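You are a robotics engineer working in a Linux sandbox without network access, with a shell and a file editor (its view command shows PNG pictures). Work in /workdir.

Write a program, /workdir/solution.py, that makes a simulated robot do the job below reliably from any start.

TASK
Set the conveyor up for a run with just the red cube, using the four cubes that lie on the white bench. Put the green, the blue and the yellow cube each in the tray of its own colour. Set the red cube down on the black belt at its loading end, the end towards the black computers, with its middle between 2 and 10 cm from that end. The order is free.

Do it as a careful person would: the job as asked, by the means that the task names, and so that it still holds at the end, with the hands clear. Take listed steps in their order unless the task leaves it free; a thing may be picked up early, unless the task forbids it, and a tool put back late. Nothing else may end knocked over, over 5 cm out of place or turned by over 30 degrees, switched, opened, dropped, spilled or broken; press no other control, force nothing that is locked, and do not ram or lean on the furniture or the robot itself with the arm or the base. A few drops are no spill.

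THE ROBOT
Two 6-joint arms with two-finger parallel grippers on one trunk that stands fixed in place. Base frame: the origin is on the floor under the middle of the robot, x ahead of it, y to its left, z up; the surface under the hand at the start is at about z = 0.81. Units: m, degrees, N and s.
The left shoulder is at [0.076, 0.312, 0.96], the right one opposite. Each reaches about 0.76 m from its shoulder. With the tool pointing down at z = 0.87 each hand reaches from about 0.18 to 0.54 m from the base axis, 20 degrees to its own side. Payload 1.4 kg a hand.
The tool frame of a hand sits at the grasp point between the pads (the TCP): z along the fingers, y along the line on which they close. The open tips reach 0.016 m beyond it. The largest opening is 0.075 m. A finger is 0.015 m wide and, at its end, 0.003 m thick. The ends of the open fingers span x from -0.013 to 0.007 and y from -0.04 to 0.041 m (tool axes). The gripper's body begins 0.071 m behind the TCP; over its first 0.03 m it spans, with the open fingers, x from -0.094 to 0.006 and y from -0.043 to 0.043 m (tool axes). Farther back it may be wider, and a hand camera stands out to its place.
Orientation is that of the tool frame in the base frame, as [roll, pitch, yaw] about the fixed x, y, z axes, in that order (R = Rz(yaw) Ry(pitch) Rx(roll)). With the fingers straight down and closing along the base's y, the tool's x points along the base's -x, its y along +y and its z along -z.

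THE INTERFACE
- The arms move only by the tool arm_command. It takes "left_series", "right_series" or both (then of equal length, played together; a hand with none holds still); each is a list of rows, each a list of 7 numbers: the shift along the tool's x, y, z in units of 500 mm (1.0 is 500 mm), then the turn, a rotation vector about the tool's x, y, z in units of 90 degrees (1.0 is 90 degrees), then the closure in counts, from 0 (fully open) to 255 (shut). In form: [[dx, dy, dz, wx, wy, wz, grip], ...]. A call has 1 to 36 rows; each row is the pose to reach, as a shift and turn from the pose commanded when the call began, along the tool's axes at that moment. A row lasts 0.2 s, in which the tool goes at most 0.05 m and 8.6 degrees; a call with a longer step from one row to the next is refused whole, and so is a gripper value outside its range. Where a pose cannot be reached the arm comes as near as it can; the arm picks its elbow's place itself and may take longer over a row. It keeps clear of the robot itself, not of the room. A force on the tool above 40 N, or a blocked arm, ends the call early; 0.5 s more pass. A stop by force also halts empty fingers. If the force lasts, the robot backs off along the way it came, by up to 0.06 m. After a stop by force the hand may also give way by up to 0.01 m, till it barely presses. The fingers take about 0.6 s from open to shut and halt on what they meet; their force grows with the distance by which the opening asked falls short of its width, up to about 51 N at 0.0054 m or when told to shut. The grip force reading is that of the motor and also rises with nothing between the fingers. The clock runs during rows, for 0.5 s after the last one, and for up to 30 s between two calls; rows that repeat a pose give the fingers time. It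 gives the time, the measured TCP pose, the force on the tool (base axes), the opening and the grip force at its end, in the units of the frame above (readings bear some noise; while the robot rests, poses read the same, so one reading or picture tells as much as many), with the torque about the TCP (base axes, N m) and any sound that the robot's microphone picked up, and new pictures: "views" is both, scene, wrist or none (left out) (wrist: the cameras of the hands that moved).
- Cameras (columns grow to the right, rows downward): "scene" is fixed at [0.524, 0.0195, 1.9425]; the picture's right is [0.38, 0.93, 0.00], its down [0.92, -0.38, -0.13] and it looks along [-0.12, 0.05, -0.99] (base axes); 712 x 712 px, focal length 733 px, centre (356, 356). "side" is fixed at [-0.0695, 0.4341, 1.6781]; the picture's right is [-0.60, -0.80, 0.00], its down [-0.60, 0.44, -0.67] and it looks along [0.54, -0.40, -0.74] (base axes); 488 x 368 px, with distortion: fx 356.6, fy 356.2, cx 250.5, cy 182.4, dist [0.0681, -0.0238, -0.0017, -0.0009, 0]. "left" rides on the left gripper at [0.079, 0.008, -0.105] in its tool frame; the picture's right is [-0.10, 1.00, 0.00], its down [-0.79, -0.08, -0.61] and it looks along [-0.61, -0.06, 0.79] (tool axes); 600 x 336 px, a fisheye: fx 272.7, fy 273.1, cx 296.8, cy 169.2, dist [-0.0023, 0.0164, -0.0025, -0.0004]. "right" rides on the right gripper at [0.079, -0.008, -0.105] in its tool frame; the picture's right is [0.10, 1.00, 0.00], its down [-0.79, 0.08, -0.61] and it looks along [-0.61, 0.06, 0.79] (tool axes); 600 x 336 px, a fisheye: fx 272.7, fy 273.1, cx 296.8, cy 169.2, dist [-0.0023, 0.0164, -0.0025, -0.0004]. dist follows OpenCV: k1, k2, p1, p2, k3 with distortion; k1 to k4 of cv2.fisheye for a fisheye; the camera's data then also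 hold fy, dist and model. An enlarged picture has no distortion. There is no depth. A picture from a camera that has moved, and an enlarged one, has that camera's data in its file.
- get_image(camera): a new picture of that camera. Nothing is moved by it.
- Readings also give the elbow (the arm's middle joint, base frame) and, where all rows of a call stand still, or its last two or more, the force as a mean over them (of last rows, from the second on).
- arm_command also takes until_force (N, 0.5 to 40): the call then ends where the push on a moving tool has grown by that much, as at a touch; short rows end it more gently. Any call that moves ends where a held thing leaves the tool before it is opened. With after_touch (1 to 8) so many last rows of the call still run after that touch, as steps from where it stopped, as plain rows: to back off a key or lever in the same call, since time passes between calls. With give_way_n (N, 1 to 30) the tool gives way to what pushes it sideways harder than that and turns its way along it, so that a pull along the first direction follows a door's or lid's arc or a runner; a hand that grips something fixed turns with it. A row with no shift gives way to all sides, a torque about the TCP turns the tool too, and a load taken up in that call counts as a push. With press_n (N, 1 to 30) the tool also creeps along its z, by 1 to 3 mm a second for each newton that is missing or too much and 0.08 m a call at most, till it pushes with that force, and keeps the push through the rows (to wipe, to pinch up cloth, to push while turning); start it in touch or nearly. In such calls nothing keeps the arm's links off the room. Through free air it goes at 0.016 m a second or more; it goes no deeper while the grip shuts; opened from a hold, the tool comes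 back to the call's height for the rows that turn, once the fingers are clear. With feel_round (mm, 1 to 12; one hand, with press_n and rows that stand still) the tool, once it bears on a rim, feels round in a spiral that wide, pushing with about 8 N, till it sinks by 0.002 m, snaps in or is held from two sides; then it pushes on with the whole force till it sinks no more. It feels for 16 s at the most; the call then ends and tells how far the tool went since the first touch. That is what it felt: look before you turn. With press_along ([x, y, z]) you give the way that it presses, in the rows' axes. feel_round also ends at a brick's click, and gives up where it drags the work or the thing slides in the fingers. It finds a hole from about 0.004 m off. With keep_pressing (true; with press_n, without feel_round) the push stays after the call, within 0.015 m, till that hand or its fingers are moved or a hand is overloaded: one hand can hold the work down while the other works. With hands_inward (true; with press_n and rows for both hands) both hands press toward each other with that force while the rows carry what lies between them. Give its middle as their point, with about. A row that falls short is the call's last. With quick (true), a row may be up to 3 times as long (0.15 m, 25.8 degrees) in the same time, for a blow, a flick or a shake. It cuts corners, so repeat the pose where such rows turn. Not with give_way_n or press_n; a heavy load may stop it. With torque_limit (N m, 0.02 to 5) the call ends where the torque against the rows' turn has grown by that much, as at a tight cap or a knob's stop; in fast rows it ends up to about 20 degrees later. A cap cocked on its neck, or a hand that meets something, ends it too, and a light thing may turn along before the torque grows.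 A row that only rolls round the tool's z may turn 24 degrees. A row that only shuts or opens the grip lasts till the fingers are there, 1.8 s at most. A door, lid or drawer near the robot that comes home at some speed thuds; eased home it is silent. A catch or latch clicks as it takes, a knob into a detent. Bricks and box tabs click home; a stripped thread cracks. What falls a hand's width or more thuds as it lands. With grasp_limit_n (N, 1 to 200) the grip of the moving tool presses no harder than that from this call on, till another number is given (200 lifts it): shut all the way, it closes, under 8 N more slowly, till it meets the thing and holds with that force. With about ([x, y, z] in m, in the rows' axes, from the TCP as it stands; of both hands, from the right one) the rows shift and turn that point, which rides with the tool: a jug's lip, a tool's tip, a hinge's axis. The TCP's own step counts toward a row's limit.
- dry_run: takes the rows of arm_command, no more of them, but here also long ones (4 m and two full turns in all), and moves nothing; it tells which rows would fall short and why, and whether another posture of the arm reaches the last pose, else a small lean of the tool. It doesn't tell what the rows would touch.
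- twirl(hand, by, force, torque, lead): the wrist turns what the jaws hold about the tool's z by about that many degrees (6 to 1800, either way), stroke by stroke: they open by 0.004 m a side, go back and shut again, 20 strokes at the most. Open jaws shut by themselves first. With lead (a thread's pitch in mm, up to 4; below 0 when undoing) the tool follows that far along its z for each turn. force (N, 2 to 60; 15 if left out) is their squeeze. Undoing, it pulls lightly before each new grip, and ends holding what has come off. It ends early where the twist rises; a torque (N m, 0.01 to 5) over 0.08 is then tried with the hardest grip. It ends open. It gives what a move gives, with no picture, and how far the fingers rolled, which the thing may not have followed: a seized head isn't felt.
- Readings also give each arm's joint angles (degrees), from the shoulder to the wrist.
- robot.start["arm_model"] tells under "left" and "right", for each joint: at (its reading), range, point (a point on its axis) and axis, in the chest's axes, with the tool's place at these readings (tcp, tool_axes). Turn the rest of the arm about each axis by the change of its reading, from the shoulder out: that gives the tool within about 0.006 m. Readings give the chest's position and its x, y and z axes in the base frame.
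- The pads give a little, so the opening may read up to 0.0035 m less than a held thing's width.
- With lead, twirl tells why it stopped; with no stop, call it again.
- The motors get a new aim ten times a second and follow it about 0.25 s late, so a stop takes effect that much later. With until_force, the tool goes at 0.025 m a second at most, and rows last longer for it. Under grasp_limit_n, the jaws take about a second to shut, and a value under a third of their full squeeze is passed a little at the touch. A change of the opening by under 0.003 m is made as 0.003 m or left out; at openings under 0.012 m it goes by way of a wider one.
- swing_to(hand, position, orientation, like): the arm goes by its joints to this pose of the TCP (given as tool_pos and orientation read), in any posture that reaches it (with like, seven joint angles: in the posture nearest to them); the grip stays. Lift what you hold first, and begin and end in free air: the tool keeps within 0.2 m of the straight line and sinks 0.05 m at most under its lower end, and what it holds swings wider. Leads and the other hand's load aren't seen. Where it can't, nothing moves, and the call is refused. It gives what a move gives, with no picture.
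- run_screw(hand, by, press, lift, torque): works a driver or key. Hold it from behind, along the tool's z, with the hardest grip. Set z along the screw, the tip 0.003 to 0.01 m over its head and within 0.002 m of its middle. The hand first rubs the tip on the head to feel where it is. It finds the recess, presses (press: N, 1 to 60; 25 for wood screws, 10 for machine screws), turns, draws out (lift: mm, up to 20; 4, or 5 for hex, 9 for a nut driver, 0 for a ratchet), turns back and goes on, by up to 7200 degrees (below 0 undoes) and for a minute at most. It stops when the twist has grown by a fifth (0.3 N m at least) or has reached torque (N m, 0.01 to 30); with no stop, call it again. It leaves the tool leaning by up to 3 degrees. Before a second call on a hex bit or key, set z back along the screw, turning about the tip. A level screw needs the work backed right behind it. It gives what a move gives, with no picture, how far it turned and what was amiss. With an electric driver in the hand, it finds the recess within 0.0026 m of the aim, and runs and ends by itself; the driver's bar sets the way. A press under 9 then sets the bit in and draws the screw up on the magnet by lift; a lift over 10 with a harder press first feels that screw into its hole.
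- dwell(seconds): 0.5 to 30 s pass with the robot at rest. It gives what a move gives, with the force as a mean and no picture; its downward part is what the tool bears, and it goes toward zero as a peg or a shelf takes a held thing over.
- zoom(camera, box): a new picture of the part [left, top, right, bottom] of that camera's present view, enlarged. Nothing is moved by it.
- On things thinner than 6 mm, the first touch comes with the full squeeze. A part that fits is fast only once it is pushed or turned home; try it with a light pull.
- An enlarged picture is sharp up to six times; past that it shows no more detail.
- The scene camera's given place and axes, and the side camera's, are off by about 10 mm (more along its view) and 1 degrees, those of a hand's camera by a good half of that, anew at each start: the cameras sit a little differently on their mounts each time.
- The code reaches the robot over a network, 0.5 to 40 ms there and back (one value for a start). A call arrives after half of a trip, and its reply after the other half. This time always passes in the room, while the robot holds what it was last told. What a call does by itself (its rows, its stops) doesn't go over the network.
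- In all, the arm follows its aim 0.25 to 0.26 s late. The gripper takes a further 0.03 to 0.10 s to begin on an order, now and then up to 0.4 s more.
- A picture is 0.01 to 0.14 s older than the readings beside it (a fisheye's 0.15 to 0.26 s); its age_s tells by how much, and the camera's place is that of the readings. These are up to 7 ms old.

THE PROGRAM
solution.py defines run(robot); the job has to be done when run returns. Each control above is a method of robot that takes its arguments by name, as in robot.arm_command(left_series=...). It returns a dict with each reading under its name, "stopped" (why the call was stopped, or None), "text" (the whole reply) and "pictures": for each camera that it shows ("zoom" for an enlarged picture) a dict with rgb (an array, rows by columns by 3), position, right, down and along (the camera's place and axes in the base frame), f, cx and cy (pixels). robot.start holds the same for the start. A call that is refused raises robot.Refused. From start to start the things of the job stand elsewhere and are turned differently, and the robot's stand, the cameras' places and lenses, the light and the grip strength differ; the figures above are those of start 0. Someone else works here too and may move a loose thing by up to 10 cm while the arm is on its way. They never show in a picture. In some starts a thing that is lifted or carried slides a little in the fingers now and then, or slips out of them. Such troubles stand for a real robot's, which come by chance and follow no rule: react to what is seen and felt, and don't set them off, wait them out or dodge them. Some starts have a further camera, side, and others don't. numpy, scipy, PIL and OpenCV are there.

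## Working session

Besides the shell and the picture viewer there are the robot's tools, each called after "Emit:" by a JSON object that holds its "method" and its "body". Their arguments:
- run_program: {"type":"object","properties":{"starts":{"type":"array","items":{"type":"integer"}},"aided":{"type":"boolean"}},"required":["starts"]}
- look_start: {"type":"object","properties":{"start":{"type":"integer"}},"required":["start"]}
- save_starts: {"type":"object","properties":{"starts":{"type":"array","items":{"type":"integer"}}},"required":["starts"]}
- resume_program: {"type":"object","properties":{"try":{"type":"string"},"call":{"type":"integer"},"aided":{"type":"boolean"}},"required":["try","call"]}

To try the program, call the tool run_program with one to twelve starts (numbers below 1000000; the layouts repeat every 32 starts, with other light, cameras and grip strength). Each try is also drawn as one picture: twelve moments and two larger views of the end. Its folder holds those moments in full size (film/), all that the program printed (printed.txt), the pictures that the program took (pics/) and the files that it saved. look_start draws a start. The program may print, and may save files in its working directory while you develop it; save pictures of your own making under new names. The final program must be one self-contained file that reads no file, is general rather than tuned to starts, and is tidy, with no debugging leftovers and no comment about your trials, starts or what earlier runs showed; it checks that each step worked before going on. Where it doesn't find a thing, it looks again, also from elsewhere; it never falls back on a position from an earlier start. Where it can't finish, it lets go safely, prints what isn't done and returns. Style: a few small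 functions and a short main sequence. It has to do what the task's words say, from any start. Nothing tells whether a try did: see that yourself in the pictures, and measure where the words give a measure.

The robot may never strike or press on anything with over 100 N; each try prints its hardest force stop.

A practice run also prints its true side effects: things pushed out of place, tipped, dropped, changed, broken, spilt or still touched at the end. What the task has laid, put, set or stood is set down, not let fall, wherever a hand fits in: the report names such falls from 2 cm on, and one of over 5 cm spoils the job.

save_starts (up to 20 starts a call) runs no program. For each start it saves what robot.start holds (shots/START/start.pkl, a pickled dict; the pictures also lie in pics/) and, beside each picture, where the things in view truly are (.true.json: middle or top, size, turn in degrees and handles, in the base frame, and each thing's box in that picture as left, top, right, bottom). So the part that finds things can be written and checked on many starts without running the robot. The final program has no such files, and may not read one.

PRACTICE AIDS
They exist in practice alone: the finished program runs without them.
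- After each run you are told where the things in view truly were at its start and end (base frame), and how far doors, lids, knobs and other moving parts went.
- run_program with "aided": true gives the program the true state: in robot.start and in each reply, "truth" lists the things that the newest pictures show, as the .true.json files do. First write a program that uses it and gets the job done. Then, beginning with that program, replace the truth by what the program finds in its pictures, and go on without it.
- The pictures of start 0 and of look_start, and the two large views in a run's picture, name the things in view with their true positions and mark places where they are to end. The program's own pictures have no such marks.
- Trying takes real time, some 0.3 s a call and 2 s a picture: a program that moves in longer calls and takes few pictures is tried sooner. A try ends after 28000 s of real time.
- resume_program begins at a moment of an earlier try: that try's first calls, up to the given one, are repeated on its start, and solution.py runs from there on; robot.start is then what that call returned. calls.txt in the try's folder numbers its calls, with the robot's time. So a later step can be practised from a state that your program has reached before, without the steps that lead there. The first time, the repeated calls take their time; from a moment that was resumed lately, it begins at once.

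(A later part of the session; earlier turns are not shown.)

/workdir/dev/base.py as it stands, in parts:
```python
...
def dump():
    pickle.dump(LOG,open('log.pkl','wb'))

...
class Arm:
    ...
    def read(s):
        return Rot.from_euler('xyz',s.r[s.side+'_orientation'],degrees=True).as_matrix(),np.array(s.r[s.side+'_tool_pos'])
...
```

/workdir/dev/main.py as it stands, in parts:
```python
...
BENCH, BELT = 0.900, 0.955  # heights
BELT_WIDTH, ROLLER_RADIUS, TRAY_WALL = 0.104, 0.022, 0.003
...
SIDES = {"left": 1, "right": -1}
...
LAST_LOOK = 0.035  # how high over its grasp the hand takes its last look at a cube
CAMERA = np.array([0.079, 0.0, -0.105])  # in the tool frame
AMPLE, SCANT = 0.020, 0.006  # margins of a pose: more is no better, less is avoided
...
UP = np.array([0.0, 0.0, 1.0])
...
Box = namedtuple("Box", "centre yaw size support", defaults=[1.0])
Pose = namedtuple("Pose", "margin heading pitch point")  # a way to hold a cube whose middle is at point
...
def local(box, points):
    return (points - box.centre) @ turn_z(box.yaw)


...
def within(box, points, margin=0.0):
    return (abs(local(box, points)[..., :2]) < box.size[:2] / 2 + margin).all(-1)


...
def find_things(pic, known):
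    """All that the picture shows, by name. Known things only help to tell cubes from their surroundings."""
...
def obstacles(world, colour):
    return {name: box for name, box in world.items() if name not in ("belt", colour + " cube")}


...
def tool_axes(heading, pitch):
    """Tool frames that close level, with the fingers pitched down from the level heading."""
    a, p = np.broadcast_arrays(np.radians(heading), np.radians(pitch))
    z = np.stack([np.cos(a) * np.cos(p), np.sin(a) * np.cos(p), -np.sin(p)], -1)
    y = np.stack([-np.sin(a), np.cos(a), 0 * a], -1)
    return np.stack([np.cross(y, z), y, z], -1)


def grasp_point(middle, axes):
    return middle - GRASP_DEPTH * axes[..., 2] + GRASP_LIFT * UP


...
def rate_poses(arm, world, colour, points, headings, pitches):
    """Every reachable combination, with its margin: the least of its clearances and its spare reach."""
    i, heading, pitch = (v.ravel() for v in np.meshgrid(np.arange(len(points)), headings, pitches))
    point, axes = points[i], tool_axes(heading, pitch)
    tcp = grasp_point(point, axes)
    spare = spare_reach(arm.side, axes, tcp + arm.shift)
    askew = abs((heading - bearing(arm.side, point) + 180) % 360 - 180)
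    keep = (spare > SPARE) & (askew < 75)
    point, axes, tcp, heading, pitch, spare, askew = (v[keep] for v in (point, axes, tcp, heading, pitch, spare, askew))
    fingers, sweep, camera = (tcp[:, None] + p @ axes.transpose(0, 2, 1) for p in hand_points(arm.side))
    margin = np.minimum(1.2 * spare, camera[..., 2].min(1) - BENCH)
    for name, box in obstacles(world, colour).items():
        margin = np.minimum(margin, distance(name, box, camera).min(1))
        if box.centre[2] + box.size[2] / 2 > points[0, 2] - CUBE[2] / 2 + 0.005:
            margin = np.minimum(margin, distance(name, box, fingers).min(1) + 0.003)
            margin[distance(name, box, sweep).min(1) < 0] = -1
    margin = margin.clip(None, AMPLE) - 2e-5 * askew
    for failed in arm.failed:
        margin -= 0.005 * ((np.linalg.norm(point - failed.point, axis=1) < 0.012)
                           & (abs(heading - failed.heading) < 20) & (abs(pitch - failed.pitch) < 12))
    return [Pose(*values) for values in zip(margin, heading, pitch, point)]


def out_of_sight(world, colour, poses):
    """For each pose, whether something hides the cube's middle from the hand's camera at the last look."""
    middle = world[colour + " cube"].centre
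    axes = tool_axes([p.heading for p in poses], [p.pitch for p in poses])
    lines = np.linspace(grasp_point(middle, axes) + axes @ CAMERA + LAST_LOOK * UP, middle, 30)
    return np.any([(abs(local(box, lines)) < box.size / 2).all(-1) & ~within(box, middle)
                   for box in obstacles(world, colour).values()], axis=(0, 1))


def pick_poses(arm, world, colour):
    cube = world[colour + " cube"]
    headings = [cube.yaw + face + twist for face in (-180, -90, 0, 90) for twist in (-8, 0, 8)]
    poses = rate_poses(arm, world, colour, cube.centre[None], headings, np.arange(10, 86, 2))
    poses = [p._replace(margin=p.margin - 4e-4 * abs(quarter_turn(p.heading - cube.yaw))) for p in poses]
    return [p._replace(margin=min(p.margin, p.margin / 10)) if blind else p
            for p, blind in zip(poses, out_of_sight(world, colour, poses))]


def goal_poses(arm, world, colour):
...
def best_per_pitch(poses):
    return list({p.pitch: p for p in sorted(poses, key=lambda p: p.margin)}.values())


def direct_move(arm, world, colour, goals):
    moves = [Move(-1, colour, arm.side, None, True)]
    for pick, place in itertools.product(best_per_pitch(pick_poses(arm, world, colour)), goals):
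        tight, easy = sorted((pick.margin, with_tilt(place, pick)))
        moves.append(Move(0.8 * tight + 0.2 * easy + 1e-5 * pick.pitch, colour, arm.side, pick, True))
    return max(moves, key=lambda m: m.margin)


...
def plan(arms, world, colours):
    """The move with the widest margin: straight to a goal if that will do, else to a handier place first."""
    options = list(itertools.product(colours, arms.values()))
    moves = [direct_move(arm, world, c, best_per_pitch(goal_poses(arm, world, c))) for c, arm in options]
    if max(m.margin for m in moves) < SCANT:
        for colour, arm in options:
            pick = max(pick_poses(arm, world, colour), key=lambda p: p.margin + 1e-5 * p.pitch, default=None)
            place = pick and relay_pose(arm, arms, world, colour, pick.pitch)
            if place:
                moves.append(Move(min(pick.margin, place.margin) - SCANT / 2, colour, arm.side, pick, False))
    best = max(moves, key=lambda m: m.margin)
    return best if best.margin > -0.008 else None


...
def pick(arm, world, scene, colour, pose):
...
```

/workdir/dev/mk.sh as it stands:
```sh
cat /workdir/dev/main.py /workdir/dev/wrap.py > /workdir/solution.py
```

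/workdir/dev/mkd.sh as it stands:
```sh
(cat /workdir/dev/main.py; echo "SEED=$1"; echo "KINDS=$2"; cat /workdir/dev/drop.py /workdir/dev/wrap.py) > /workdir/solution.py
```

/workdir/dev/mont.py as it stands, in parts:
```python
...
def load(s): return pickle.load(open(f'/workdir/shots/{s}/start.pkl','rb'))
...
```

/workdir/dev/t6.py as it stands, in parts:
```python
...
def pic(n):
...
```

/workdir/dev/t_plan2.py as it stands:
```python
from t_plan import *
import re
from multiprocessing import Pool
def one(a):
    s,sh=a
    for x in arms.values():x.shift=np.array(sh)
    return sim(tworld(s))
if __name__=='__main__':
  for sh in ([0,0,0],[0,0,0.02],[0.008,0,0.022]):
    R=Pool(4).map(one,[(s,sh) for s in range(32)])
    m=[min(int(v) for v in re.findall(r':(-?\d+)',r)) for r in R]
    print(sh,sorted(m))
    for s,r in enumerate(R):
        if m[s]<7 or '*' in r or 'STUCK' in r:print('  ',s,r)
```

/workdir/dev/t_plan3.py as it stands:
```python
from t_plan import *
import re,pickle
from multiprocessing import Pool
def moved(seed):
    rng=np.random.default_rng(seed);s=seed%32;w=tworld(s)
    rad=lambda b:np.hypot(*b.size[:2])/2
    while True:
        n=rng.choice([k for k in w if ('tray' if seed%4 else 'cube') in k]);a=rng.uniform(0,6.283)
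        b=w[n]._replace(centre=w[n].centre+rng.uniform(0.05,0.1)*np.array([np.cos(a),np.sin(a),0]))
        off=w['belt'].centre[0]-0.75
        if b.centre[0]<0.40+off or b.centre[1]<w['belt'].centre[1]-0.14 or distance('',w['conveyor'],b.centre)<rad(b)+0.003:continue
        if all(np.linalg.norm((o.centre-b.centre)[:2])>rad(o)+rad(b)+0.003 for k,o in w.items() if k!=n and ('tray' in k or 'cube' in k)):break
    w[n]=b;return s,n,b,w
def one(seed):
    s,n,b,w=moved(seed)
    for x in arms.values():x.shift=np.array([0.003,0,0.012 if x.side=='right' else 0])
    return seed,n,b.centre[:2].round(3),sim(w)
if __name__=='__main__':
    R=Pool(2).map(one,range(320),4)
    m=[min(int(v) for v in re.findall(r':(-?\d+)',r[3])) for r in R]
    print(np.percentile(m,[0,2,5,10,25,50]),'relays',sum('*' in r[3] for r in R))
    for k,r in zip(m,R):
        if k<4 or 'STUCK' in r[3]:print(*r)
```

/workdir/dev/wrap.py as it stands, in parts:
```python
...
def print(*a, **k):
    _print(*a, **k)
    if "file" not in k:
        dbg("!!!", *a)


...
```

```bash
cd /workdir/dev; nproc; time timeout 560 python t_plan2.py
```

```text
2
[0, 0, 0] [8, 8, 9, 11, 11, 12, 12, 12, 12, 12, 12, 12, 12, 12, 12, 12, 13, 13, 15, 15, 15, 16, 16, 16, 16, 16, 16, 17, 17, 17, 17, 18]
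[0, 0, 0.02] [7, 8, 8, 9, 9, 9, 9, 9, 9, 9, 9, 9, 9, 9, 9, 11, 11, 13, 13, 14, 15, 15, 16, 16, 16, 16, 16, 17, 17, 17, 17, 17]
[0.008, 0, 0.022] [6, 6, 6, 6, 6, 6, 6, 6, 6, 6, 6, 6, 7, 8, 9, 9, 9, 10, 11, 12, 12, 14, 14, 15, 16, 16, 16, 16, 17, 17, 17, 17]
   3  yl(60:20 66:17) gr(48:20 48:16) bl(52:15 52:16) rr(42:19 16:6)
   4  yl(64:19 66:18) bl(68:19 68:17) gr(54:20 54:16) rr(42:19 16:6)
   7  yl(62:19 66:18) bl(56:19 66:18) gr(42:19 48:16) rr(42:20 16:6)
   8  bl(62:20 66:17) gr(48:17 48:16) yl(66:13 66:18) rr(42:20 16:6)
   10  yl(60:20 66:17) bl(52:20 52:16) gr(44:19 46:16) rr*(60:20 60:7) rr(42:20 16:6)
   15  bl(62:17 66:17) yl(50:15 50:16) gl(40:11 38:10) rr(42:19 16:6)
   18  bl(56:16 66:17) yl(52:16 64:17) gr(40:12 48:16) rr(42:19 16:6)
   20  bl(60:20 66:17) yl(56:19 66:17) gl(42:16 48:16) rr(42:20 16:6)
   24  br(54:16 54:16) yl(54:16 66:17) rr(42:19 18:11) gr(54:6 54:16)
   25  yl(64:19 66:18) bl(62:19 66:18) gl(50:17 50:16) rl*(60:20 60:7) rr(42:19 16:6)
   28  bl(52:17 52:17) yl(54:16 66:17) gr(40:17 48:16) rr(42:16 16:6)
   29  yl(58:17 64:18) bl(48:18 48:16) gr(46:17 48:16) rr(38:11 16:6)
real	1m15.922s
user	2m23.403s
sys	0m4.394s
```

```bash
cd /workdir/dev; cp main.py main_v8.py; cat >> wrap.py <<'EOF'


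_plan = plan
_PLANS = []


def plan(arms, world, colours):
    _PLANS.append(({s: (a.shift.copy(), [tuple(p) for p in a.failed]) for s, a in arms.items()}, {n: tuple(b) for n, b in world.items()}, list(colours)))
    _pickle.dump(_PLANS, open("plans.pkl", "wb"))
    return _plan(arms, world, colours)
EOF
sh mk.sh; python -c "import ast;ast.parse(open('/workdir/solution.py').read())"
```

```text
(no output)
```

Emit:
{"method": "run_program", "body": {"starts": [11231]}}

```text
start 11231: the program ran to its end; ended at 248 s after 120 calls; force stops 0; side effects: none; picture: runs/039_start11231/film.png
truly, at the start (base frame, m): yellow cube middle [0.596, 0.236, 0.912], turned -129.0 degrees; yellow tray middle [0.435, 0.333, 0.916], turned 145.0 degrees; blue cube middle [0.588, 0.104, 0.912], turned 93.0 degrees; blue tray middle [0.433, 0.011, 0.916], turned 30.0 degrees; green cube middle [0.591, 0.031, 0.912], turned -94.0 degrees; green tray middle [0.584, -0.121, 0.916], turned -17.0 degrees; red cube middle [0.54, -0.031, 0.912], turned -96.0 degrees; belt loading end top [0.754, 0.053, 0.955], turned -92.0 degrees; stabiliser button middle [0.789, -0.303, 0.879], slid to -0.0 (shut 0.0, open 0.002); near computer button middle [0.758, -0.442, 1.048], slid to -0.0 (shut 0.0, open 0.002); corner jig middle [0.814, -0.105, 0.901], turned -90.0 degrees
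truly, at the end (base frame, m): yellow cube middle [0.437, 0.338, 0.915], turned -125.0 degrees; yellow tray middle [0.435, 0.333, 0.916], turned 145.0 degrees; blue cube middle [0.429, 0.014, 0.915], turned 28.0 degrees; blue tray middle [0.433, 0.011, 0.916], turned 29.0 degrees; green cube middle [0.586, -0.123, 0.915], turned -106.0 degrees; green tray middle [0.589, -0.12, 0.916], turned -16.0 degrees; red cube middle [0.728, 0.04, 0.967], turned -16.0 degrees; belt loading end top [0.754, 0.053, 0.955], turned -91.0 degrees
truly, parts that move: stabiliser button slides from 0 (shut) to 2 (open) mm: -0 at the start, -0 to -0 on the way, -0 at the end; near computer button slides from 0 (shut) to 2 (open) mm: -0 at the start, -0 to -0 on the way, -0 at the end
```

```bash
cd /workdir/dev; cp main.py ../solution.py; cat ../runs/039_start11231/printed.txt; grep -E "plan|calibrate|!!!|find_things" ../runs/039_start11231/dbg.txt | cut -c1-420
cat > t8.py <<'EOF'
from main import *
import pickle,sys
np.set_printoptions(precision=3,suppress=True)
class A:
    def __init__(s,side):s.side=side;s.shift=np.zeros(3);s.failed=[]
for st,w,cols in pickle.load(open(f'../runs/{sys.argv[1]}/plans.pkl','rb')):
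    arms={s:A(s) for s in SIDES}
    for s,(sh,f) in st.items():arms[s].shift=sh;arms[s].failed=[Pose(*p) for p in f]
    w={n:Box(*b) for n,b in w.items()}
    m=plan(arms,w,cols)
    print(cols,{s:a.shift for s,a in arms.items()},'=>',m.colour,m.side,m.to_goal,round(m.margin*1000,1),round(m.pick.margin*1000,1),round(m.pick.heading),m.pick.pitch)
    for c in cols:
        for a in arms.values():
            P=pick_poses(a,w,c)
            print('  ',c,a.side,[(int(p.heading),int(p.pitch),round(float(p.margin)*1000,1)) for p in sorted(best_per_pitch(P),key=lambda p:-p.margin)[:3]],'goal',round(max((p.margin for p in goal_poses(a,w,c)),default=-1)*1000,1), 'direct',round(1000*direct_move(a,w,c,best_per_pitch(goal_poses(a,w,c))).margin,1))
EOF
python t8.py 039_start11231
```

```text
   > find_things 1.1s belt [ 0.7256 -0.0248  0.955 ] -2 s0.41; green tray [ 0.564  -0.1148  0.916 ] 74 s1.00; blue tray [0.4134 0.0153 0.916 ] 30 s1.00; yellow tray [0.4141 0.3358 0.916 ] 55 s1.00; red cube [ 0.5201 -0.0255  0.9125] 83 s1.00; yellow cube [0.5749 0.2399 0.9125] 51 s1.00; green cube [0.5704 0.0363 0.9125] 88 s1.00; blue cube [0.5675 0.1084 0.9125] 2 s1.00
6 19.8 l g/calibrate/lookouts 19 [0.4411, 0.1788, 1.0111] [179.7, 16.3, 162.4] F [-4.9, 3.3, -3.2] w 0.075 
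7 zoom g/calibrate/picture {'camera': 'left', 'box': [180, 30, 420, 230]}
8 zoom g/calibrate/picture {'camera': 'left', 'box': [110, 0, 490, 336]}
9 22.4 l g/calibrate/lookouts 7 [0.4223, 0.0681, 1.0113] [-179.7, 16.0, 147.5] F [-1.9, 1.4, -0.9] w 0.075 
10 zoom g/calibrate/picture {'camera': 'left', 'box': [180, 30, 420, 230]}
11 zoom g/calibrate/picture {'camera': 'left', 'box': [110, 0, 490, 336]}
12 28.0 l g/calibrate/park 22 [0.2034, 0.5478, 1.0285] [179.4, 19.7, -121.0] F [-0.7, -3.1, -2.7] w 0.075 
   > calibrate 1.3s (True, array([ 0.0312, -0.019 ,  0.0072]), array([ 0.0026, -0.0014,  0.0047]))
13 32.9 r g/calibrate/lookouts 22 [0.4083, -0.1019, 1.0135] [-179.8, 16.7, -150.3] F [-3.9, -3.8, -3.0] w 0.075 
14 zoom g/calibrate/picture {'camera': 'right', 'box': [180, 30, 420, 230]}
15 zoom g/calibrate/picture {'camera': 'right', 'box': [110, 0, 490, 336]}
16 38.3 r g/calibrate/park 21 [0.2021, -0.5469, 1.0298] [-179.1, 19.4, 121.1] F [-0.9, 2.5, -2.4] w 0.075 
   > calibrate 0.6s (True, array([ 0.0206, -0.0096, -0.0268]), array([0.0004, 0.0029, 0.0015]))
   > plan 0.5s Move(margin=np.float64(0.01772278715647479), colour='yellow', side='left', pick=Pose(margin=np.float64(0.01934991884313574), heading=np.float64(-39.16047803629045), pitch=np.int64(58), point=array([0.5749, 0.2399, 0.9125])), to_goal=True)
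   > find_things 0.8s belt [ 0.7256 -0.0248  0.955 ] -2 s0.41; green tray [ 0.564  -0.1149  0.916 ] 74 s1.00; blue tray [0.4134 0.0153 0.916 ] 30 s1.00; red cube [ 0.5202 -0.0256  0.9125] 83 s1.00; green cube [0.5704 0.0363 0.9125] 88 s1.00; blue cube [0.5675 0.1083 0.9125] 3 s1.00
   > find_things 1.1s belt [ 0.7256 -0.0248  0.955 ] -2 s0.41; green tray [ 0.5639 -0.1148  0.916 ] 74 s1.00; blue tray [0.4135 0.0153 0.916 ] 30 s1.00; yellow tray [0.4144 0.3358 0.916 ] 55 s1.00; red cube [ 0.5201 -0.0255  0.9125] 83 s1.00; yellow cube [0.4167 0.3405 0.9155] 56 s1.00; green cube [0.5704 0.0364 0.9125] 88 s1.00; blue cube [0.5675 0.1084 0.9125] 2 s1.00
   > plan 0.4s Move(margin=np.float64(0.017878069051010248), colour='blue', side='left', pick=Pose(margin=np.float64(0.019538589018898433), heading=np.float64(2.3906768900118647), pitch=np.int64(56), point=array([0.5675, 0.1084, 0.9125])), to_goal=True)
   > find_things 0.8s belt [ 0.7256 -0.0248  0.955 ] -2 s0.41; green tray [ 0.564  -0.1148  0.916 ] 74 s1.00; yellow tray [0.4143 0.3356 0.916 ] 55 s1.00; red cube [ 0.5201 -0.0255  0.9125] 83 s1.00; yellow cube [0.4168 0.3406 0.9155] 56 s1.00; green cube [0.5704 0.0366 0.9125] 87 s1.00
   > find_things 1.2s belt [ 0.7256 -0.0248  0.955 ] -2 s0.41; green tray [ 0.564  -0.1148  0.916 ] 74 s1.00; blue tray [0.4136 0.0152 0.916 ] 30 s1.00; yellow tray [0.4142 0.3355 0.916 ] 55 s1.00; red cube [ 0.5202 -0.0255  0.9125] 83 s1.00; yellow cube [0.4167 0.3405 0.9155] 56 s1.00; green cube [0.5703 0.0366 0.9125] 86 s1.00; blue cube [0.41   0.0187 0.9155] 27 s1.00
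   > plan 0.2s Move(margin=np.float64(0.010172246127727476), colour='red', side='left', pick=Pose(margin=np.float64(0.008506106375193681), heading=np.float64(-88.91872163927765), pitch=np.int64(38), point=array([ 0.5202, -0.0255,  0.9125])), to_goal=True)
   > find_things 0.8s belt [ 0.7256 -0.0248  0.955 ] -2 s0.41; green tray [ 0.5639 -0.1147  0.916 ] 74 s1.00; blue tray [0.4135 0.0153 0.916 ] 30 s0.70; yellow tray [0.4143 0.3357 0.916 ] 55 s1.00; yellow cube [0.4167 0.3406 0.9155] 56 s1.00; blue cube [0.4102 0.0182 0.9155] 26 s1.00
   > find_things 1.2s belt [ 0.7256 -0.0248  0.955 ] -2 s0.41; green tray [ 0.5638 -0.1147  0.916 ] 74 s1.00; blue tray [0.4136 0.0153 0.916 ] 30 s1.00; yellow tray [0.4143 0.3357 0.916 ] 55 s1.00; red cube [0.7065 0.0464 0.9675] 76 s1.00; yellow cube [0.4167 0.3405 0.9155] 55 s1.00; green cube [0.5703 0.0367 0.9125] 86 s1.00; blue cube [0.41   0.0187 0.9155] 27 s1.00
   > plan 0.1s Move(margin=np.float64(0.009728479654735741), colour='green', side='right', pick=Pose(margin=np.float64(0.007610573668388472), heading=np.float64(4.488725152432011), pitch=np.int64(48), point=array([0.5703, 0.0367, 0.9125])), to_goal=True)
   > find_things 0.9s belt [ 0.7256 -0.0248  0.955 ] -2 s0.41; green tray [ 0.564  -0.1145  0.916 ] 74 s0.76; blue tray [0.4136 0.0154 0.916 ] 30 s1.00; yellow tray [0.4144 0.3358 0.916 ] 55 s1.00; red cube [0.7064 0.0465 0.9675] 76 s1.00; yellow cube [0.4167 0.3405 0.9155] 56 s1.00; blue cube [0.4099 0.0187 0.9155] 27 s1.00
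   > find_things 1.1s belt [ 0.7256 -0.0248  0.955 ] -2 s0.41; green tray [ 0.5685 -0.114   0.916 ] 75 s1.00; blue tray [0.4136 0.0153 0.916 ] 30 s1.00; yellow tray [0.4144 0.3358 0.916 ] 55 s1.00; red cube [0.7064 0.0465 0.9675] 76 s1.00; yellow cube [0.4167 0.3405 0.9155] 56 s1.00; green cube [ 0.5663 -0.1154  0.9155] 76 s1.00; blue cube [0.4099 0.0186 0.9155] 28 s1.00
['red', 'yellow', 'green', 'blue'] {'left': array([ 0.031, -0.019,  0.007]), 'right': array([ 0.021, -0.01 , -0.027])} => yellow left True 17.7 19.3 -39 58
   red left [(-7, 50, 7.4), (-15, 52, 6.6), (-15, 48, 6.1)] goal 7.0 direct 4.8
   red right [(82, 56, 13.0), (82, 58, 12.0), (82, 54, 11.9)] goal 8.0 direct 6.1
   yellow left [(-39, 54, 19.3), (-39, 58, 19.3), (-39, 56, 19.3)] goal 17.6 direct 17.7
   yellow right [(42, 16, -52.1), (50, 14, -54.2), (50, 12, -59.4)] goal -1000 direct -1000
   green left [(5, 44, 14.4), (5, 42, 14.0), (5, 40, 13.9)] goal -0.8 direct 2.0
   green right [(5, 42, 16.2), (5, 46, 16.2), (5, 44, 16.2)] goal 16.8 direct 16.2
   blue left [(2, 50, 19.5), (2, 54, 19.5), (2, 52, 19.5)] goal 17.8 direct 17.7
   blue right [(2, 34, 0.7), (10, 38, -3.8), (10, 36, -3.9)] goal 18.0 direct 3.9
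['red', 'green', 'blue'] {'left': array([ 0.028, -0.002,  0.009]), 'right': array([ 0.021, -0.01 , -0.027])} => blue left True 17.9 19.5 2 56
   red left [(-88, 38, 7.3), (-6, 50, 7.3), (-6, 52, 7.0)] goal 9.5 direct 7.7
   red right [(83, 56, 13.1), (83, 54, 12.0), (83, 58, 11.5)] goal 8.0 direct 6.2
   green left [(5, 44, 14.4), (5, 42, 14.1), (5, 46, 14.0)] goal 2.9 direct 5.0
   green right [(5, 42, 16.2), (5, 46, 16.2), (5, 44, 16.2)] goal 16.8 direct 16.1
   blue left [(2, 50, 19.5), (2, 52, 19.5), (2, 56, 19.5)] goal 17.8 direct 17.9
   blue right [(2, 34, 0.7), (10, 38, -3.7), (10, 36, -3.7)] goal 18.1 direct 3.9
['red', 'green'] {'left': array([ 0.02 , -0.02 ,  0.008]), 'right': array([ 0.021, -0.01 , -0.027])} => red left True 10.2 8.5 -89 38
   red left [(-88, 38, 8.5), (-6, 50, 7.3), (-6, 52, 7.0)] goal 16.7 direct 10.2
   red right [(83, 56, 13.1), (83, 54, 12.0), (83, 58, 11.6)] goal 8.0 direct 6.2
   green left [(-11, 52, 10.8), (-3, 50, 10.1), (4, 48, 7.7)] goal -0.6 direct 0.9
   green right [(4, 48, 7.6), (78, 38, 6.9), (78, 36, 3.0)] goal 16.9 direct 9.7
['green'] {'left': array([ 0.021, -0.017,  0.01 ]), 'right': array([ 0.021, -0.01 , -0.027])} => green right True 9.7 7.6 4 48
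   green left [(-11, 52, 11.1), (-3, 50, 10.1), (4, 48, 7.7)] goal -0.3 direct 1.2
   green right [(4, 48, 7.6), (78, 38, 6.6), (78, 36, 3.0)] goal 16.8 direct 9.7
```

```bash
cd /workdir/dev; mkdir -p vA vB vC
python - <<'EOF'
s=open('main.py').read()
old="    margin = np.minimum(1.2 * spare, camera[..., 2].min(1) - BENCH)\n"
new=("    floor = BENCH + TRAY_WALL * np.any([within(box, camera) for n, box in world.items() if \"tray\" in n], axis=0)\n"
     "    margin = np.minimum(1.2 * spare, (camera[..., 2] - floor).min(1))\n")
assert old in s
b=s.replace(old,new)
c=b.replace("0.8 * tight + 0.2 * easy","0.9 * tight + 0.1 * easy").replace("- SCANT / 2, colour","- SCANT / 3, colour")
for d,t in (('vA',s),('vB',b),('vC',c)):
    open(d+'/main.py','w').write(t)
EOF
for d in vA vB vC; do cp t_plan.py t_plan2.py t_plan3.py mont.py $d/; done; head -20 mont.py
(for d in vB vC vA; do (cd $d; python t_plan3.py > out3.txt 2>&1); done; echo done) 
```

```text
import pickle,json,sys,numpy as np,cv2
from PIL import Image
def load(s): return pickle.load(open(f'/workdir/shots/{s}/start.pkl','rb'))
def truth(s):
    out={}
    import glob
    for f in glob.glob(f'/workdir/shots/{s}/pics/*.true.json'):
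        for t in json.load(open(f))['things']: out.setdefault(t['name'],t)
    return out
if __name__=='__main__':
    for k in range(0,32,6):
        ims=[]
        for s in range(k,k+6):
            im=load(s)['pictures']['scene']['rgb'].copy()
            im=cv2.resize(im,(640,640),interpolation=cv2.INTER_AREA)
            cv2.putText(im,str(s),(10,30),0,1,(255,0,0),2); ims.append(im)
        Image.fromarray(np.vstack([np.hstack(ims[:3]),np.hstack(ims[3:])])).save(f'/workdir/dev/m{k}.png')
    for s in range(40):
        d=load(s);t=truth(s)
        print(s,list(d['pictures']),d['pictures']['scene']['position'],d['pictures']['scene']['rgb'].shape,d['pictures']['scene']['f'],d['left_tool_pos'],d['right_tool_pos'],t.get('belt loading end'))
Still running in the background as job /tmp/bash_jobs.1000/7385caf7d336 (pid 7769).
```

```bash
cd /workdir/dev; for d in vA vB vC; do echo == $d; cat $d/out3.txt | cut -c1-170; done
```

```text
== vA
[ 2.    5.38  7.    9.    9.   11.  ] relays 2
60 yellow cube [0.648 0.168]  bl(54:17 66:18) gr(42:17 48:16) rr(42:16 17:9) yl(48:2 48:16)
== vB
[ 2.    5.38  7.    9.    9.   11.  ] relays 2
60 yellow cube [0.648 0.168]  bl(54:17 66:18) gr(42:17 48:16) rr(42:16 17:9) yl(48:2 48:16)
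== vC
[ 2.    6.38  7.    8.    9.   11.  ] relays 3
60 yellow cube [0.648 0.168]  bl(54:17 66:18) gr(42:17 48:16) rr(42:16 17:9) yl(48:2 48:16)
```

```bash
cd /workdir/dev; cat t6.py | head -20; cat > t9.py <<'EOF'
import sys,importlib.util
from t6 import pic
import numpy as np
class A:
    def __init__(s,side,sh):s.side=side;s.shift=np.array(sh);s.failed=[]
for v in ('vA','vB','vC'):
    sp=importlib.util.spec_from_file_location(v,v+'/main.py');M=importlib.util.module_from_spec(sp);sp.loader.exec_module(M)
    w=M.find_things(pic('093_scene'),{})
    arms={'left':A('left',[0.021,-0.017,0.01]),'right':A('right',[0.021,-0.01,-0.027])}
    for cols in (['red','green'],['green']):
        w2=dict(w)
        if 'red' not in cols:w2.pop('red cube')
        m=M.plan(arms,w2,cols);print(v,cols,m.colour,m.side,m.to_goal,round(m.margin*1000,1),round(m.pick.margin*1000,1),round(m.pick.heading),m.pick.pitch)
EOF
python t9.py
```

```text
from main import *
from PIL import Image
import json
np.set_printoptions(precision=1,suppress=True)
def pic(n):
    d={k:np.array(v) if isinstance(v,list) else v for k,v in json.load(open(f'/workdir/runs/038_start11231/pics/{n}.json')).items()}
    d['rgb']=np.array(Image.open(f'/workdir/runs/038_start11231/pics/{n}.png').convert('RGB'));return d
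if __name__=='__main__':
  w=find_things(pic('126_scene'),{});box=w['red cube'];print(box)
  for n in '129 131 133 135 156 158 160 184 186 188 212 214 239 241 266 268'.split():
    p=pic(n+'_zoom');hid=cv2.dilate(colour_mask(p,'blue'),np.ones((11,11)))
    b=fit_box(p,colour_mask(p,'red'),CUBE,around(box.centre,0.04),0,box.yaw+np.arange(-10,11,5),hid)
    print(n,round(b.support,2) if b else None,b and (b.centre-box.centre)*1000,b and round(quarter_turn(b.yaw-box.yaw)))
vA ['red', 'green'] red left True 9.5 7.6 -7 38
vA ['green'] green right True 7.6 5.3 79 38
vB ['red', 'green'] red left True 9.5 7.6 -7 38
vB ['green'] green right True 7.6 5.3 79 38
vC ['red', 'green'] red left True 8.7 7.6 -7 38
vC ['green'] green right True 6.7 5.3 79 38
```

```bash
cd /workdir/dev; cat > t10.py <<'EOF'
from t6 import *
np.set_printoptions(precision=4,suppress=True)
w=find_things(pic('093_scene'),{})
mid=w['green cube'].centre
for h,p in ((78,36),(79,38),(4,46),(4,48),(-3,52)):
    ax=tool_axes(h,p);eye=grasp_point(mid,ax)+ax@CAMERA+LAST_LOOK*UP
    L=np.linspace(eye,mid,60)
    print(h,p,eye,{n:round(float((abs(local(b,L))-b.size/2).max(-1).min())*1000,1) for n,b in obstacles(w,'green').items()})
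EOF
python t10.py; ls ../runs/038_start11231/pics | tr '\n' ' '; sed -n 66,84p ../runs/038_start11231/calls.txt | cut -c1-150
```

```text
78 36 [ 0.5415 -0.0986  0.9533] {'conveyor': 82.3, 'guides': 99.0, 'green tray': 8.2, 'blue tray': 38.6, 'yellow tray': 251.8, 'red cube': 21.2, 'yellow cube': 284.5, 'blue cube': 80.2}
79 38 [ 0.5439 -0.0989  0.9581] {'conveyor': 82.3, 'guides': 99.0, 'green tray': 10.7, 'blue tray': 38.8, 'yellow tray': 251.8, 'red cube': 22.8, 'yellow cube': 284.5, 'blue cube': 80.2}
4 46 [0.4349 0.0272 0.9773] {'conveyor': 82.3, 'guides': 99.0, 'green tray': 70.1, 'blue tray': 6.0, 'yellow tray': 172.9, 'red cube': 37.6, 'yellow cube': 210.4, 'blue cube': 28.7}
4 48 [0.436  0.0272 0.982 ] {'conveyor': 82.3, 'guides': 99.0, 'green tray': 70.2, 'blue tray': 7.1, 'yellow tray': 172.4, 'red cube': 37.4, 'yellow cube': 210.3, 'blue cube': 30.4}
-3 52 [0.4383 0.0435 0.9913] {'conveyor': 82.3, 'guides': 98.8, 'green tray': 79.2, 'blue tray': 8.5, 'yellow tray': 163.6, 'red cube': 48.0, 'yellow cube': 201.8, 'blue cube': 30.2}
000_left.json 000_left.png 000_right.json 000_right.png 000_scene.json 000_scene.png 000_side.json 000_side.png 007_scene.json 007_scene.png 010_zoom.json 010_zoom.png 011_zoom.json 011_zoom.png 013_zoom.json 013_zoom.png 014_zoom.json 014_zoom.png 018_zoom.json 018_zoom.png 019_zoom.json 019_zoom.png 025_scene.json 025_scene.png 029_scene.json 029_scene.png 032_scene.json 032_scene.png 033_zoom.json 033_zoom.png 035_zoom.json 035_zoom.png 046_scene.json 046_scene.png 047_zoom.json 047_zoom.png 051_zoom.json 051_zoom.png 064_scene.json 064_scene.png 067_scene.json 067_scene.png 068_zoom.json 068_zoom.png 070_zoom.json 070_zoom.png 079_scene.json 079_scene.png 080_zoom.json 080_zoom.png 082_zoom.json 082_zoom.png 093_scene.json 093_scene.png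 096_scene.json 096_scene.png 097_zoom.json 097_zoom.png 099_zoom.json 099_zoom.png 101_zoom.json 101_zoom.png 103_zoom.json 103_zoom.png 105_zoom.json 105_zoom.png 111_scene.json 111_scene.png 113_zoom.json 113_zoom.png 114_zoom.json 114_zoom.png 116_zoom.json 116_zoom.png 117_zoom.json 117_zoom.png 121_scene.json 121_scene.png 122_zoom.json 122_zoom.png 124_zoom.json 124_zoom.png 135_scene.json 135_scene.png 149_scene.json 149_scene.png 152_scene.json 152_scene.png 153_zoom.json 153_zoom.png 155_zoom.json 155_zoom.png 163_scene.json 163_scene.png 176_scene.json 176_scene.png 178_scene.json 178_scene.png 179_zoom.json 179_zoom.png 181_zoom.json 181_zoom.png 190_scene.json 190_scene.png 191_zoom.json 191_zoom.png 193_zoom.json 193_zoom.png 204_scene.json 204_scene.png 66 144.7 s arm_command
67 145.7 s arm_command
68 147.0 s arm_command
69 148.7 s arm_command
70 153.8 s arm_command
71 155.2 s arm_command
72 155.2 s get_image
73 164.5 s arm_command
74 164.6 s get_image
75 164.9 s zoom
76 167.5 s arm_command
77 167.6 s zoom
78 169.0 s arm_command
79 169.0 s zoom
80 170.4 s arm_command
81 170.4 s zoom
82 171.8 s arm_command
83 171.8 s zoom
84 173.2 s arm_command
```

```bash
cd /workdir/dev; python - <<'EOF'
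from PIL import Image
import json
d='/workdir/runs/038_start11231/pics/'
ims=[Image.open(d+n+'.png').convert('RGB').resize((420,420)) for n in ('096_scene','097_zoom','099_zoom','105_zoom')]
o=Image.new('RGB',(1680,420))
for i,m in enumerate(ims):o.paste(m,(420*i,0))
o.save('v.png')
for n in ('097_zoom','099_zoom','105_zoom'):
    j=json.load(open(d+n+'.json'));print(n,j['position'],j['along'])
EOF
```

```text
097_zoom [0.5656, -0.1407, 0.9575] [0.1403, 0.9886, 0.0553]
099_zoom [0.5804, -0.0978, 0.9277] [0.1238, 0.9888, 0.0834]
105_zoom [0.5775, -0.0975, 0.9297] [0.1298, 0.987, 0.0952]
```

View /workdir/dev/v.png

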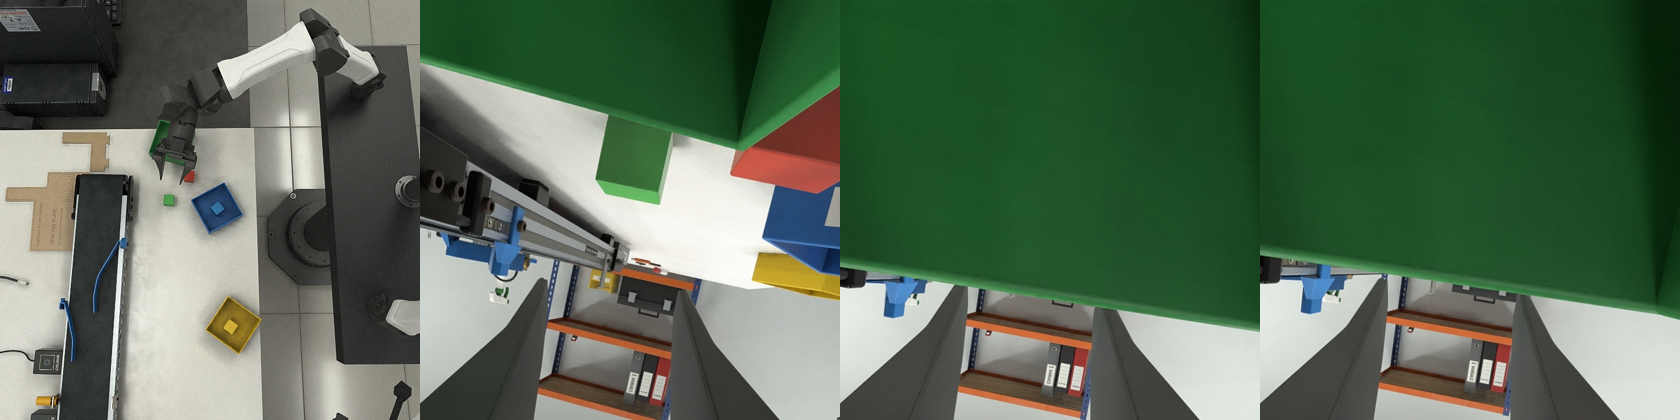

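```bash
cd /workdir/dev; python - <<'EOF'
s=open('vB/main.py').read()
old=s[s.index('def out_of_sight'):s.index('def pick_poses')]
new='''def out_of_sight(world, colour, poses):
    """For each pose, whether at the last look something hides the cube's middle, or its own tray merges with it."""
    middle = world[colour + " cube"].centre
    axes = tool_axes([p.heading for p in poses], [p.pitch for p in poses])
    lines = np.linspace(grasp_point(middle, axes) + axes @ CAMERA + LAST_LOOK * UP, middle, 30)
    return np.any([(abs(local(box, lines)) < box.size / 2 + 0.015 * UP * (colour in name)).all(-1)
                   & ~within(box, middle) for name, box in obstacles(world, colour).items()], axis=(0, 1))


'''
open('vC/main.py','w').write(s.replace(old,new))
EOF
python t9.py; (cd vA; python t_plan.py > p.txt)& (cd vC; python t_plan.py > p.txt); wait; diff <(sed 's/ [0-9.]*s$//' vA/p.txt) <(sed 's/ [0-9.]*s$//' vC/p.txt); cd vC; python t_plan3.py
```

```text
vA ['red', 'green'] red left True 9.5 7.6 -7 38
vA ['green'] green right True 7.6 5.3 79 38
vB ['red', 'green'] red left True 9.5 7.6 -7 38
vB ['green'] green right True 7.6 5.3 79 38
vC ['red', 'green'] red left True 9.5 7.6 -7 38
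vC ['green'] green right True 7.6 5.3 79 38
23c23
< 22  yl(58:19 66:17) gr(52:20 52:16) rr(52:19 20:19) bl(52:11 66:17)
---
> 22  yl(58:19 66:17) gr(52:20 52:16) rr(52:19 20:19) bl(52:1 66:17)
25c25
< 24  br(56:17 56:17) yl(56:19 66:17) rr(42:19 21:17) gr(60:8 60:17)
---
> 24  br(56:17 56:17) yl(56:19 66:17) rr(42:19 21:16) gr(60:8 60:17)
27c27
< 26  gr(66:20 66:18) yl(66:19 66:17) rr(50:19 23:20) bl(52:13 52:16)
---
> 26  gr(66:20 66:18) yl(66:19 66:17) rr(50:19 23:20) bl(42:12 48:16)
31c31
< 30  rr(42:20 23:20) yl(66:19 66:18) gr(54:19 66:18) br(46:20 48:15)
---
> 30  rr(42:20 23:20) gr(54:19 66:18) br(46:20 48:15) yl(66:2 66:18)
[ 1.  1.  2.  7.  9. 11.] relays 2
22 yellow tray [0.576 0.298]  yl(58:19 66:17) gr(50:20 50:16) rr(52:19 20:17) bl(52:1 66:17)
54 yellow tray [0.467 0.366]  yl(58:19 66:17) gr(50:20 50:16) rr(52:19 20:17) bl(52:1 66:17)
60 yellow cube [0.648 0.168]  bl(54:17 66:18) gr(42:17 48:16) rr(42:16 17:9) yl(48:2 48:16)
62 blue tray [ 0.478 -0.024]  rr(42:20 21:20) gr(54:16 66:18) br(48:6 48:16) yl(66:2 66:18)
94 green tray [ 0.437 -0.287]  rr(42:20 21:20) gr(52:19 52:16) br(44:20 48:15) yl(66:2 66:18)
118 yellow tray [0.476 0.287]  yl(58:19 66:17) gr(50:20 50:16) rr(52:19 20:17) bl(52:1 66:17)
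150 yellow tray [0.478 0.445]  yl(58:19 66:17) gr(50:20 50:16) rr(52:19 20:17) bl(52:1 66:17)
158 blue tray [ 0.493 -0.013]  rr(42:20 21:20) gr(54:16 66:18) bl(48:5 48:15) yl(66:2 66:18)
182 yellow tray [0.495 0.457]  yl(58:19 66:17) gr(50:20 50:16) rr(52:19 20:17) bl(52:1 66:17)
190 blue tray [ 0.434 -0.   ]  rr(42:20 21:20) gr(54:16 66:18) bl(44:16 48:15) yl(66:2 66:18)
214 yellow tray [0.475 0.397]  yl(58:19 66:17) gr(50:20 50:16) rr(52:19 20:17) bl(52:1 66:17)
222 blue tray [ 0.454 -0.017]  rr(42:20 21:20) gr(54:16 66:18) br(44:18 48:15) yl(66:2 66:18)
246 yellow tray [0.504 0.285]  yl(58:19 66:17) gr(50:20 50:16) rr(52:19 20:17) bl(52:1 66:17)
273 yellow tray [0.518 0.155]  rr(42:19 20:18) br(50:20 50:16) gr(50:20 50:16) yl(54:2 66:17)
278 green tray [ 0.447 -0.217]  yl(58:19 66:17) gr(50:20 50:16) rr(42:15 20:17) bl(52:1 66:17)
286 green tray [ 0.476 -0.21 ]  gr(54:16 66:18) br(44:20 48:15) rr(58:9 26:14) yl(66:2 66:18)
310 yellow tray [0.602 0.35 ]  yl(58:19 60:17) gr(50:20 50:16) rr(52:19 20:17) bl(52:1 66:17)
318 blue tray [ 0.459 -0.017]  rr(42:20 21:20) gr(54:16 66:18) br(44:18 48:15) yl(66:2 66:18)
```

```bash
cd /workdir/dev; (cd vB; python t_plan.py > p.txt); diff <(sed 's/ [0-9.]*s$//' vA/p.txt) <(sed 's/ [0-9.]*s$//' vB/p.txt); diff vA/main.py vB/main.py; awk 'length>120' vB/main.py
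```

```text
25c25
< 24  br(56:17 56:17) yl(56:19 66:17) rr(42:19 21:17) gr(60:8 60:17)
---
> 24  br(56:17 56:17) yl(56:19 66:17) rr(42:19 21:16) gr(60:8 60:17)
425c425,426
<     margin = np.minimum(1.2 * spare, camera[..., 2].min(1) - BENCH)
---
>     floor = BENCH + TRAY_WALL * np.any([within(box, camera) for n, box in world.items() if "tray" in n], axis=0)
>     margin = np.minimum(1.2 * spare, (camera[..., 2] - floor).min(1))
```

```bash
cd /workdir/dev; cp vB/main.py main.py; cp main.py ../solution.py; python -c "
print([(n,n%32) for n in (5120,7201,9282,13123,15204,17285,19366,21447,23528,25609,27690,29771)])"
```

```text
[(5120, 0), (7201, 1), (9282, 2), (13123, 3), (15204, 4), (17285, 5), (19366, 6), (21447, 7), (23528, 8), (25609, 9), (27690, 10), (29771, 11)]
```

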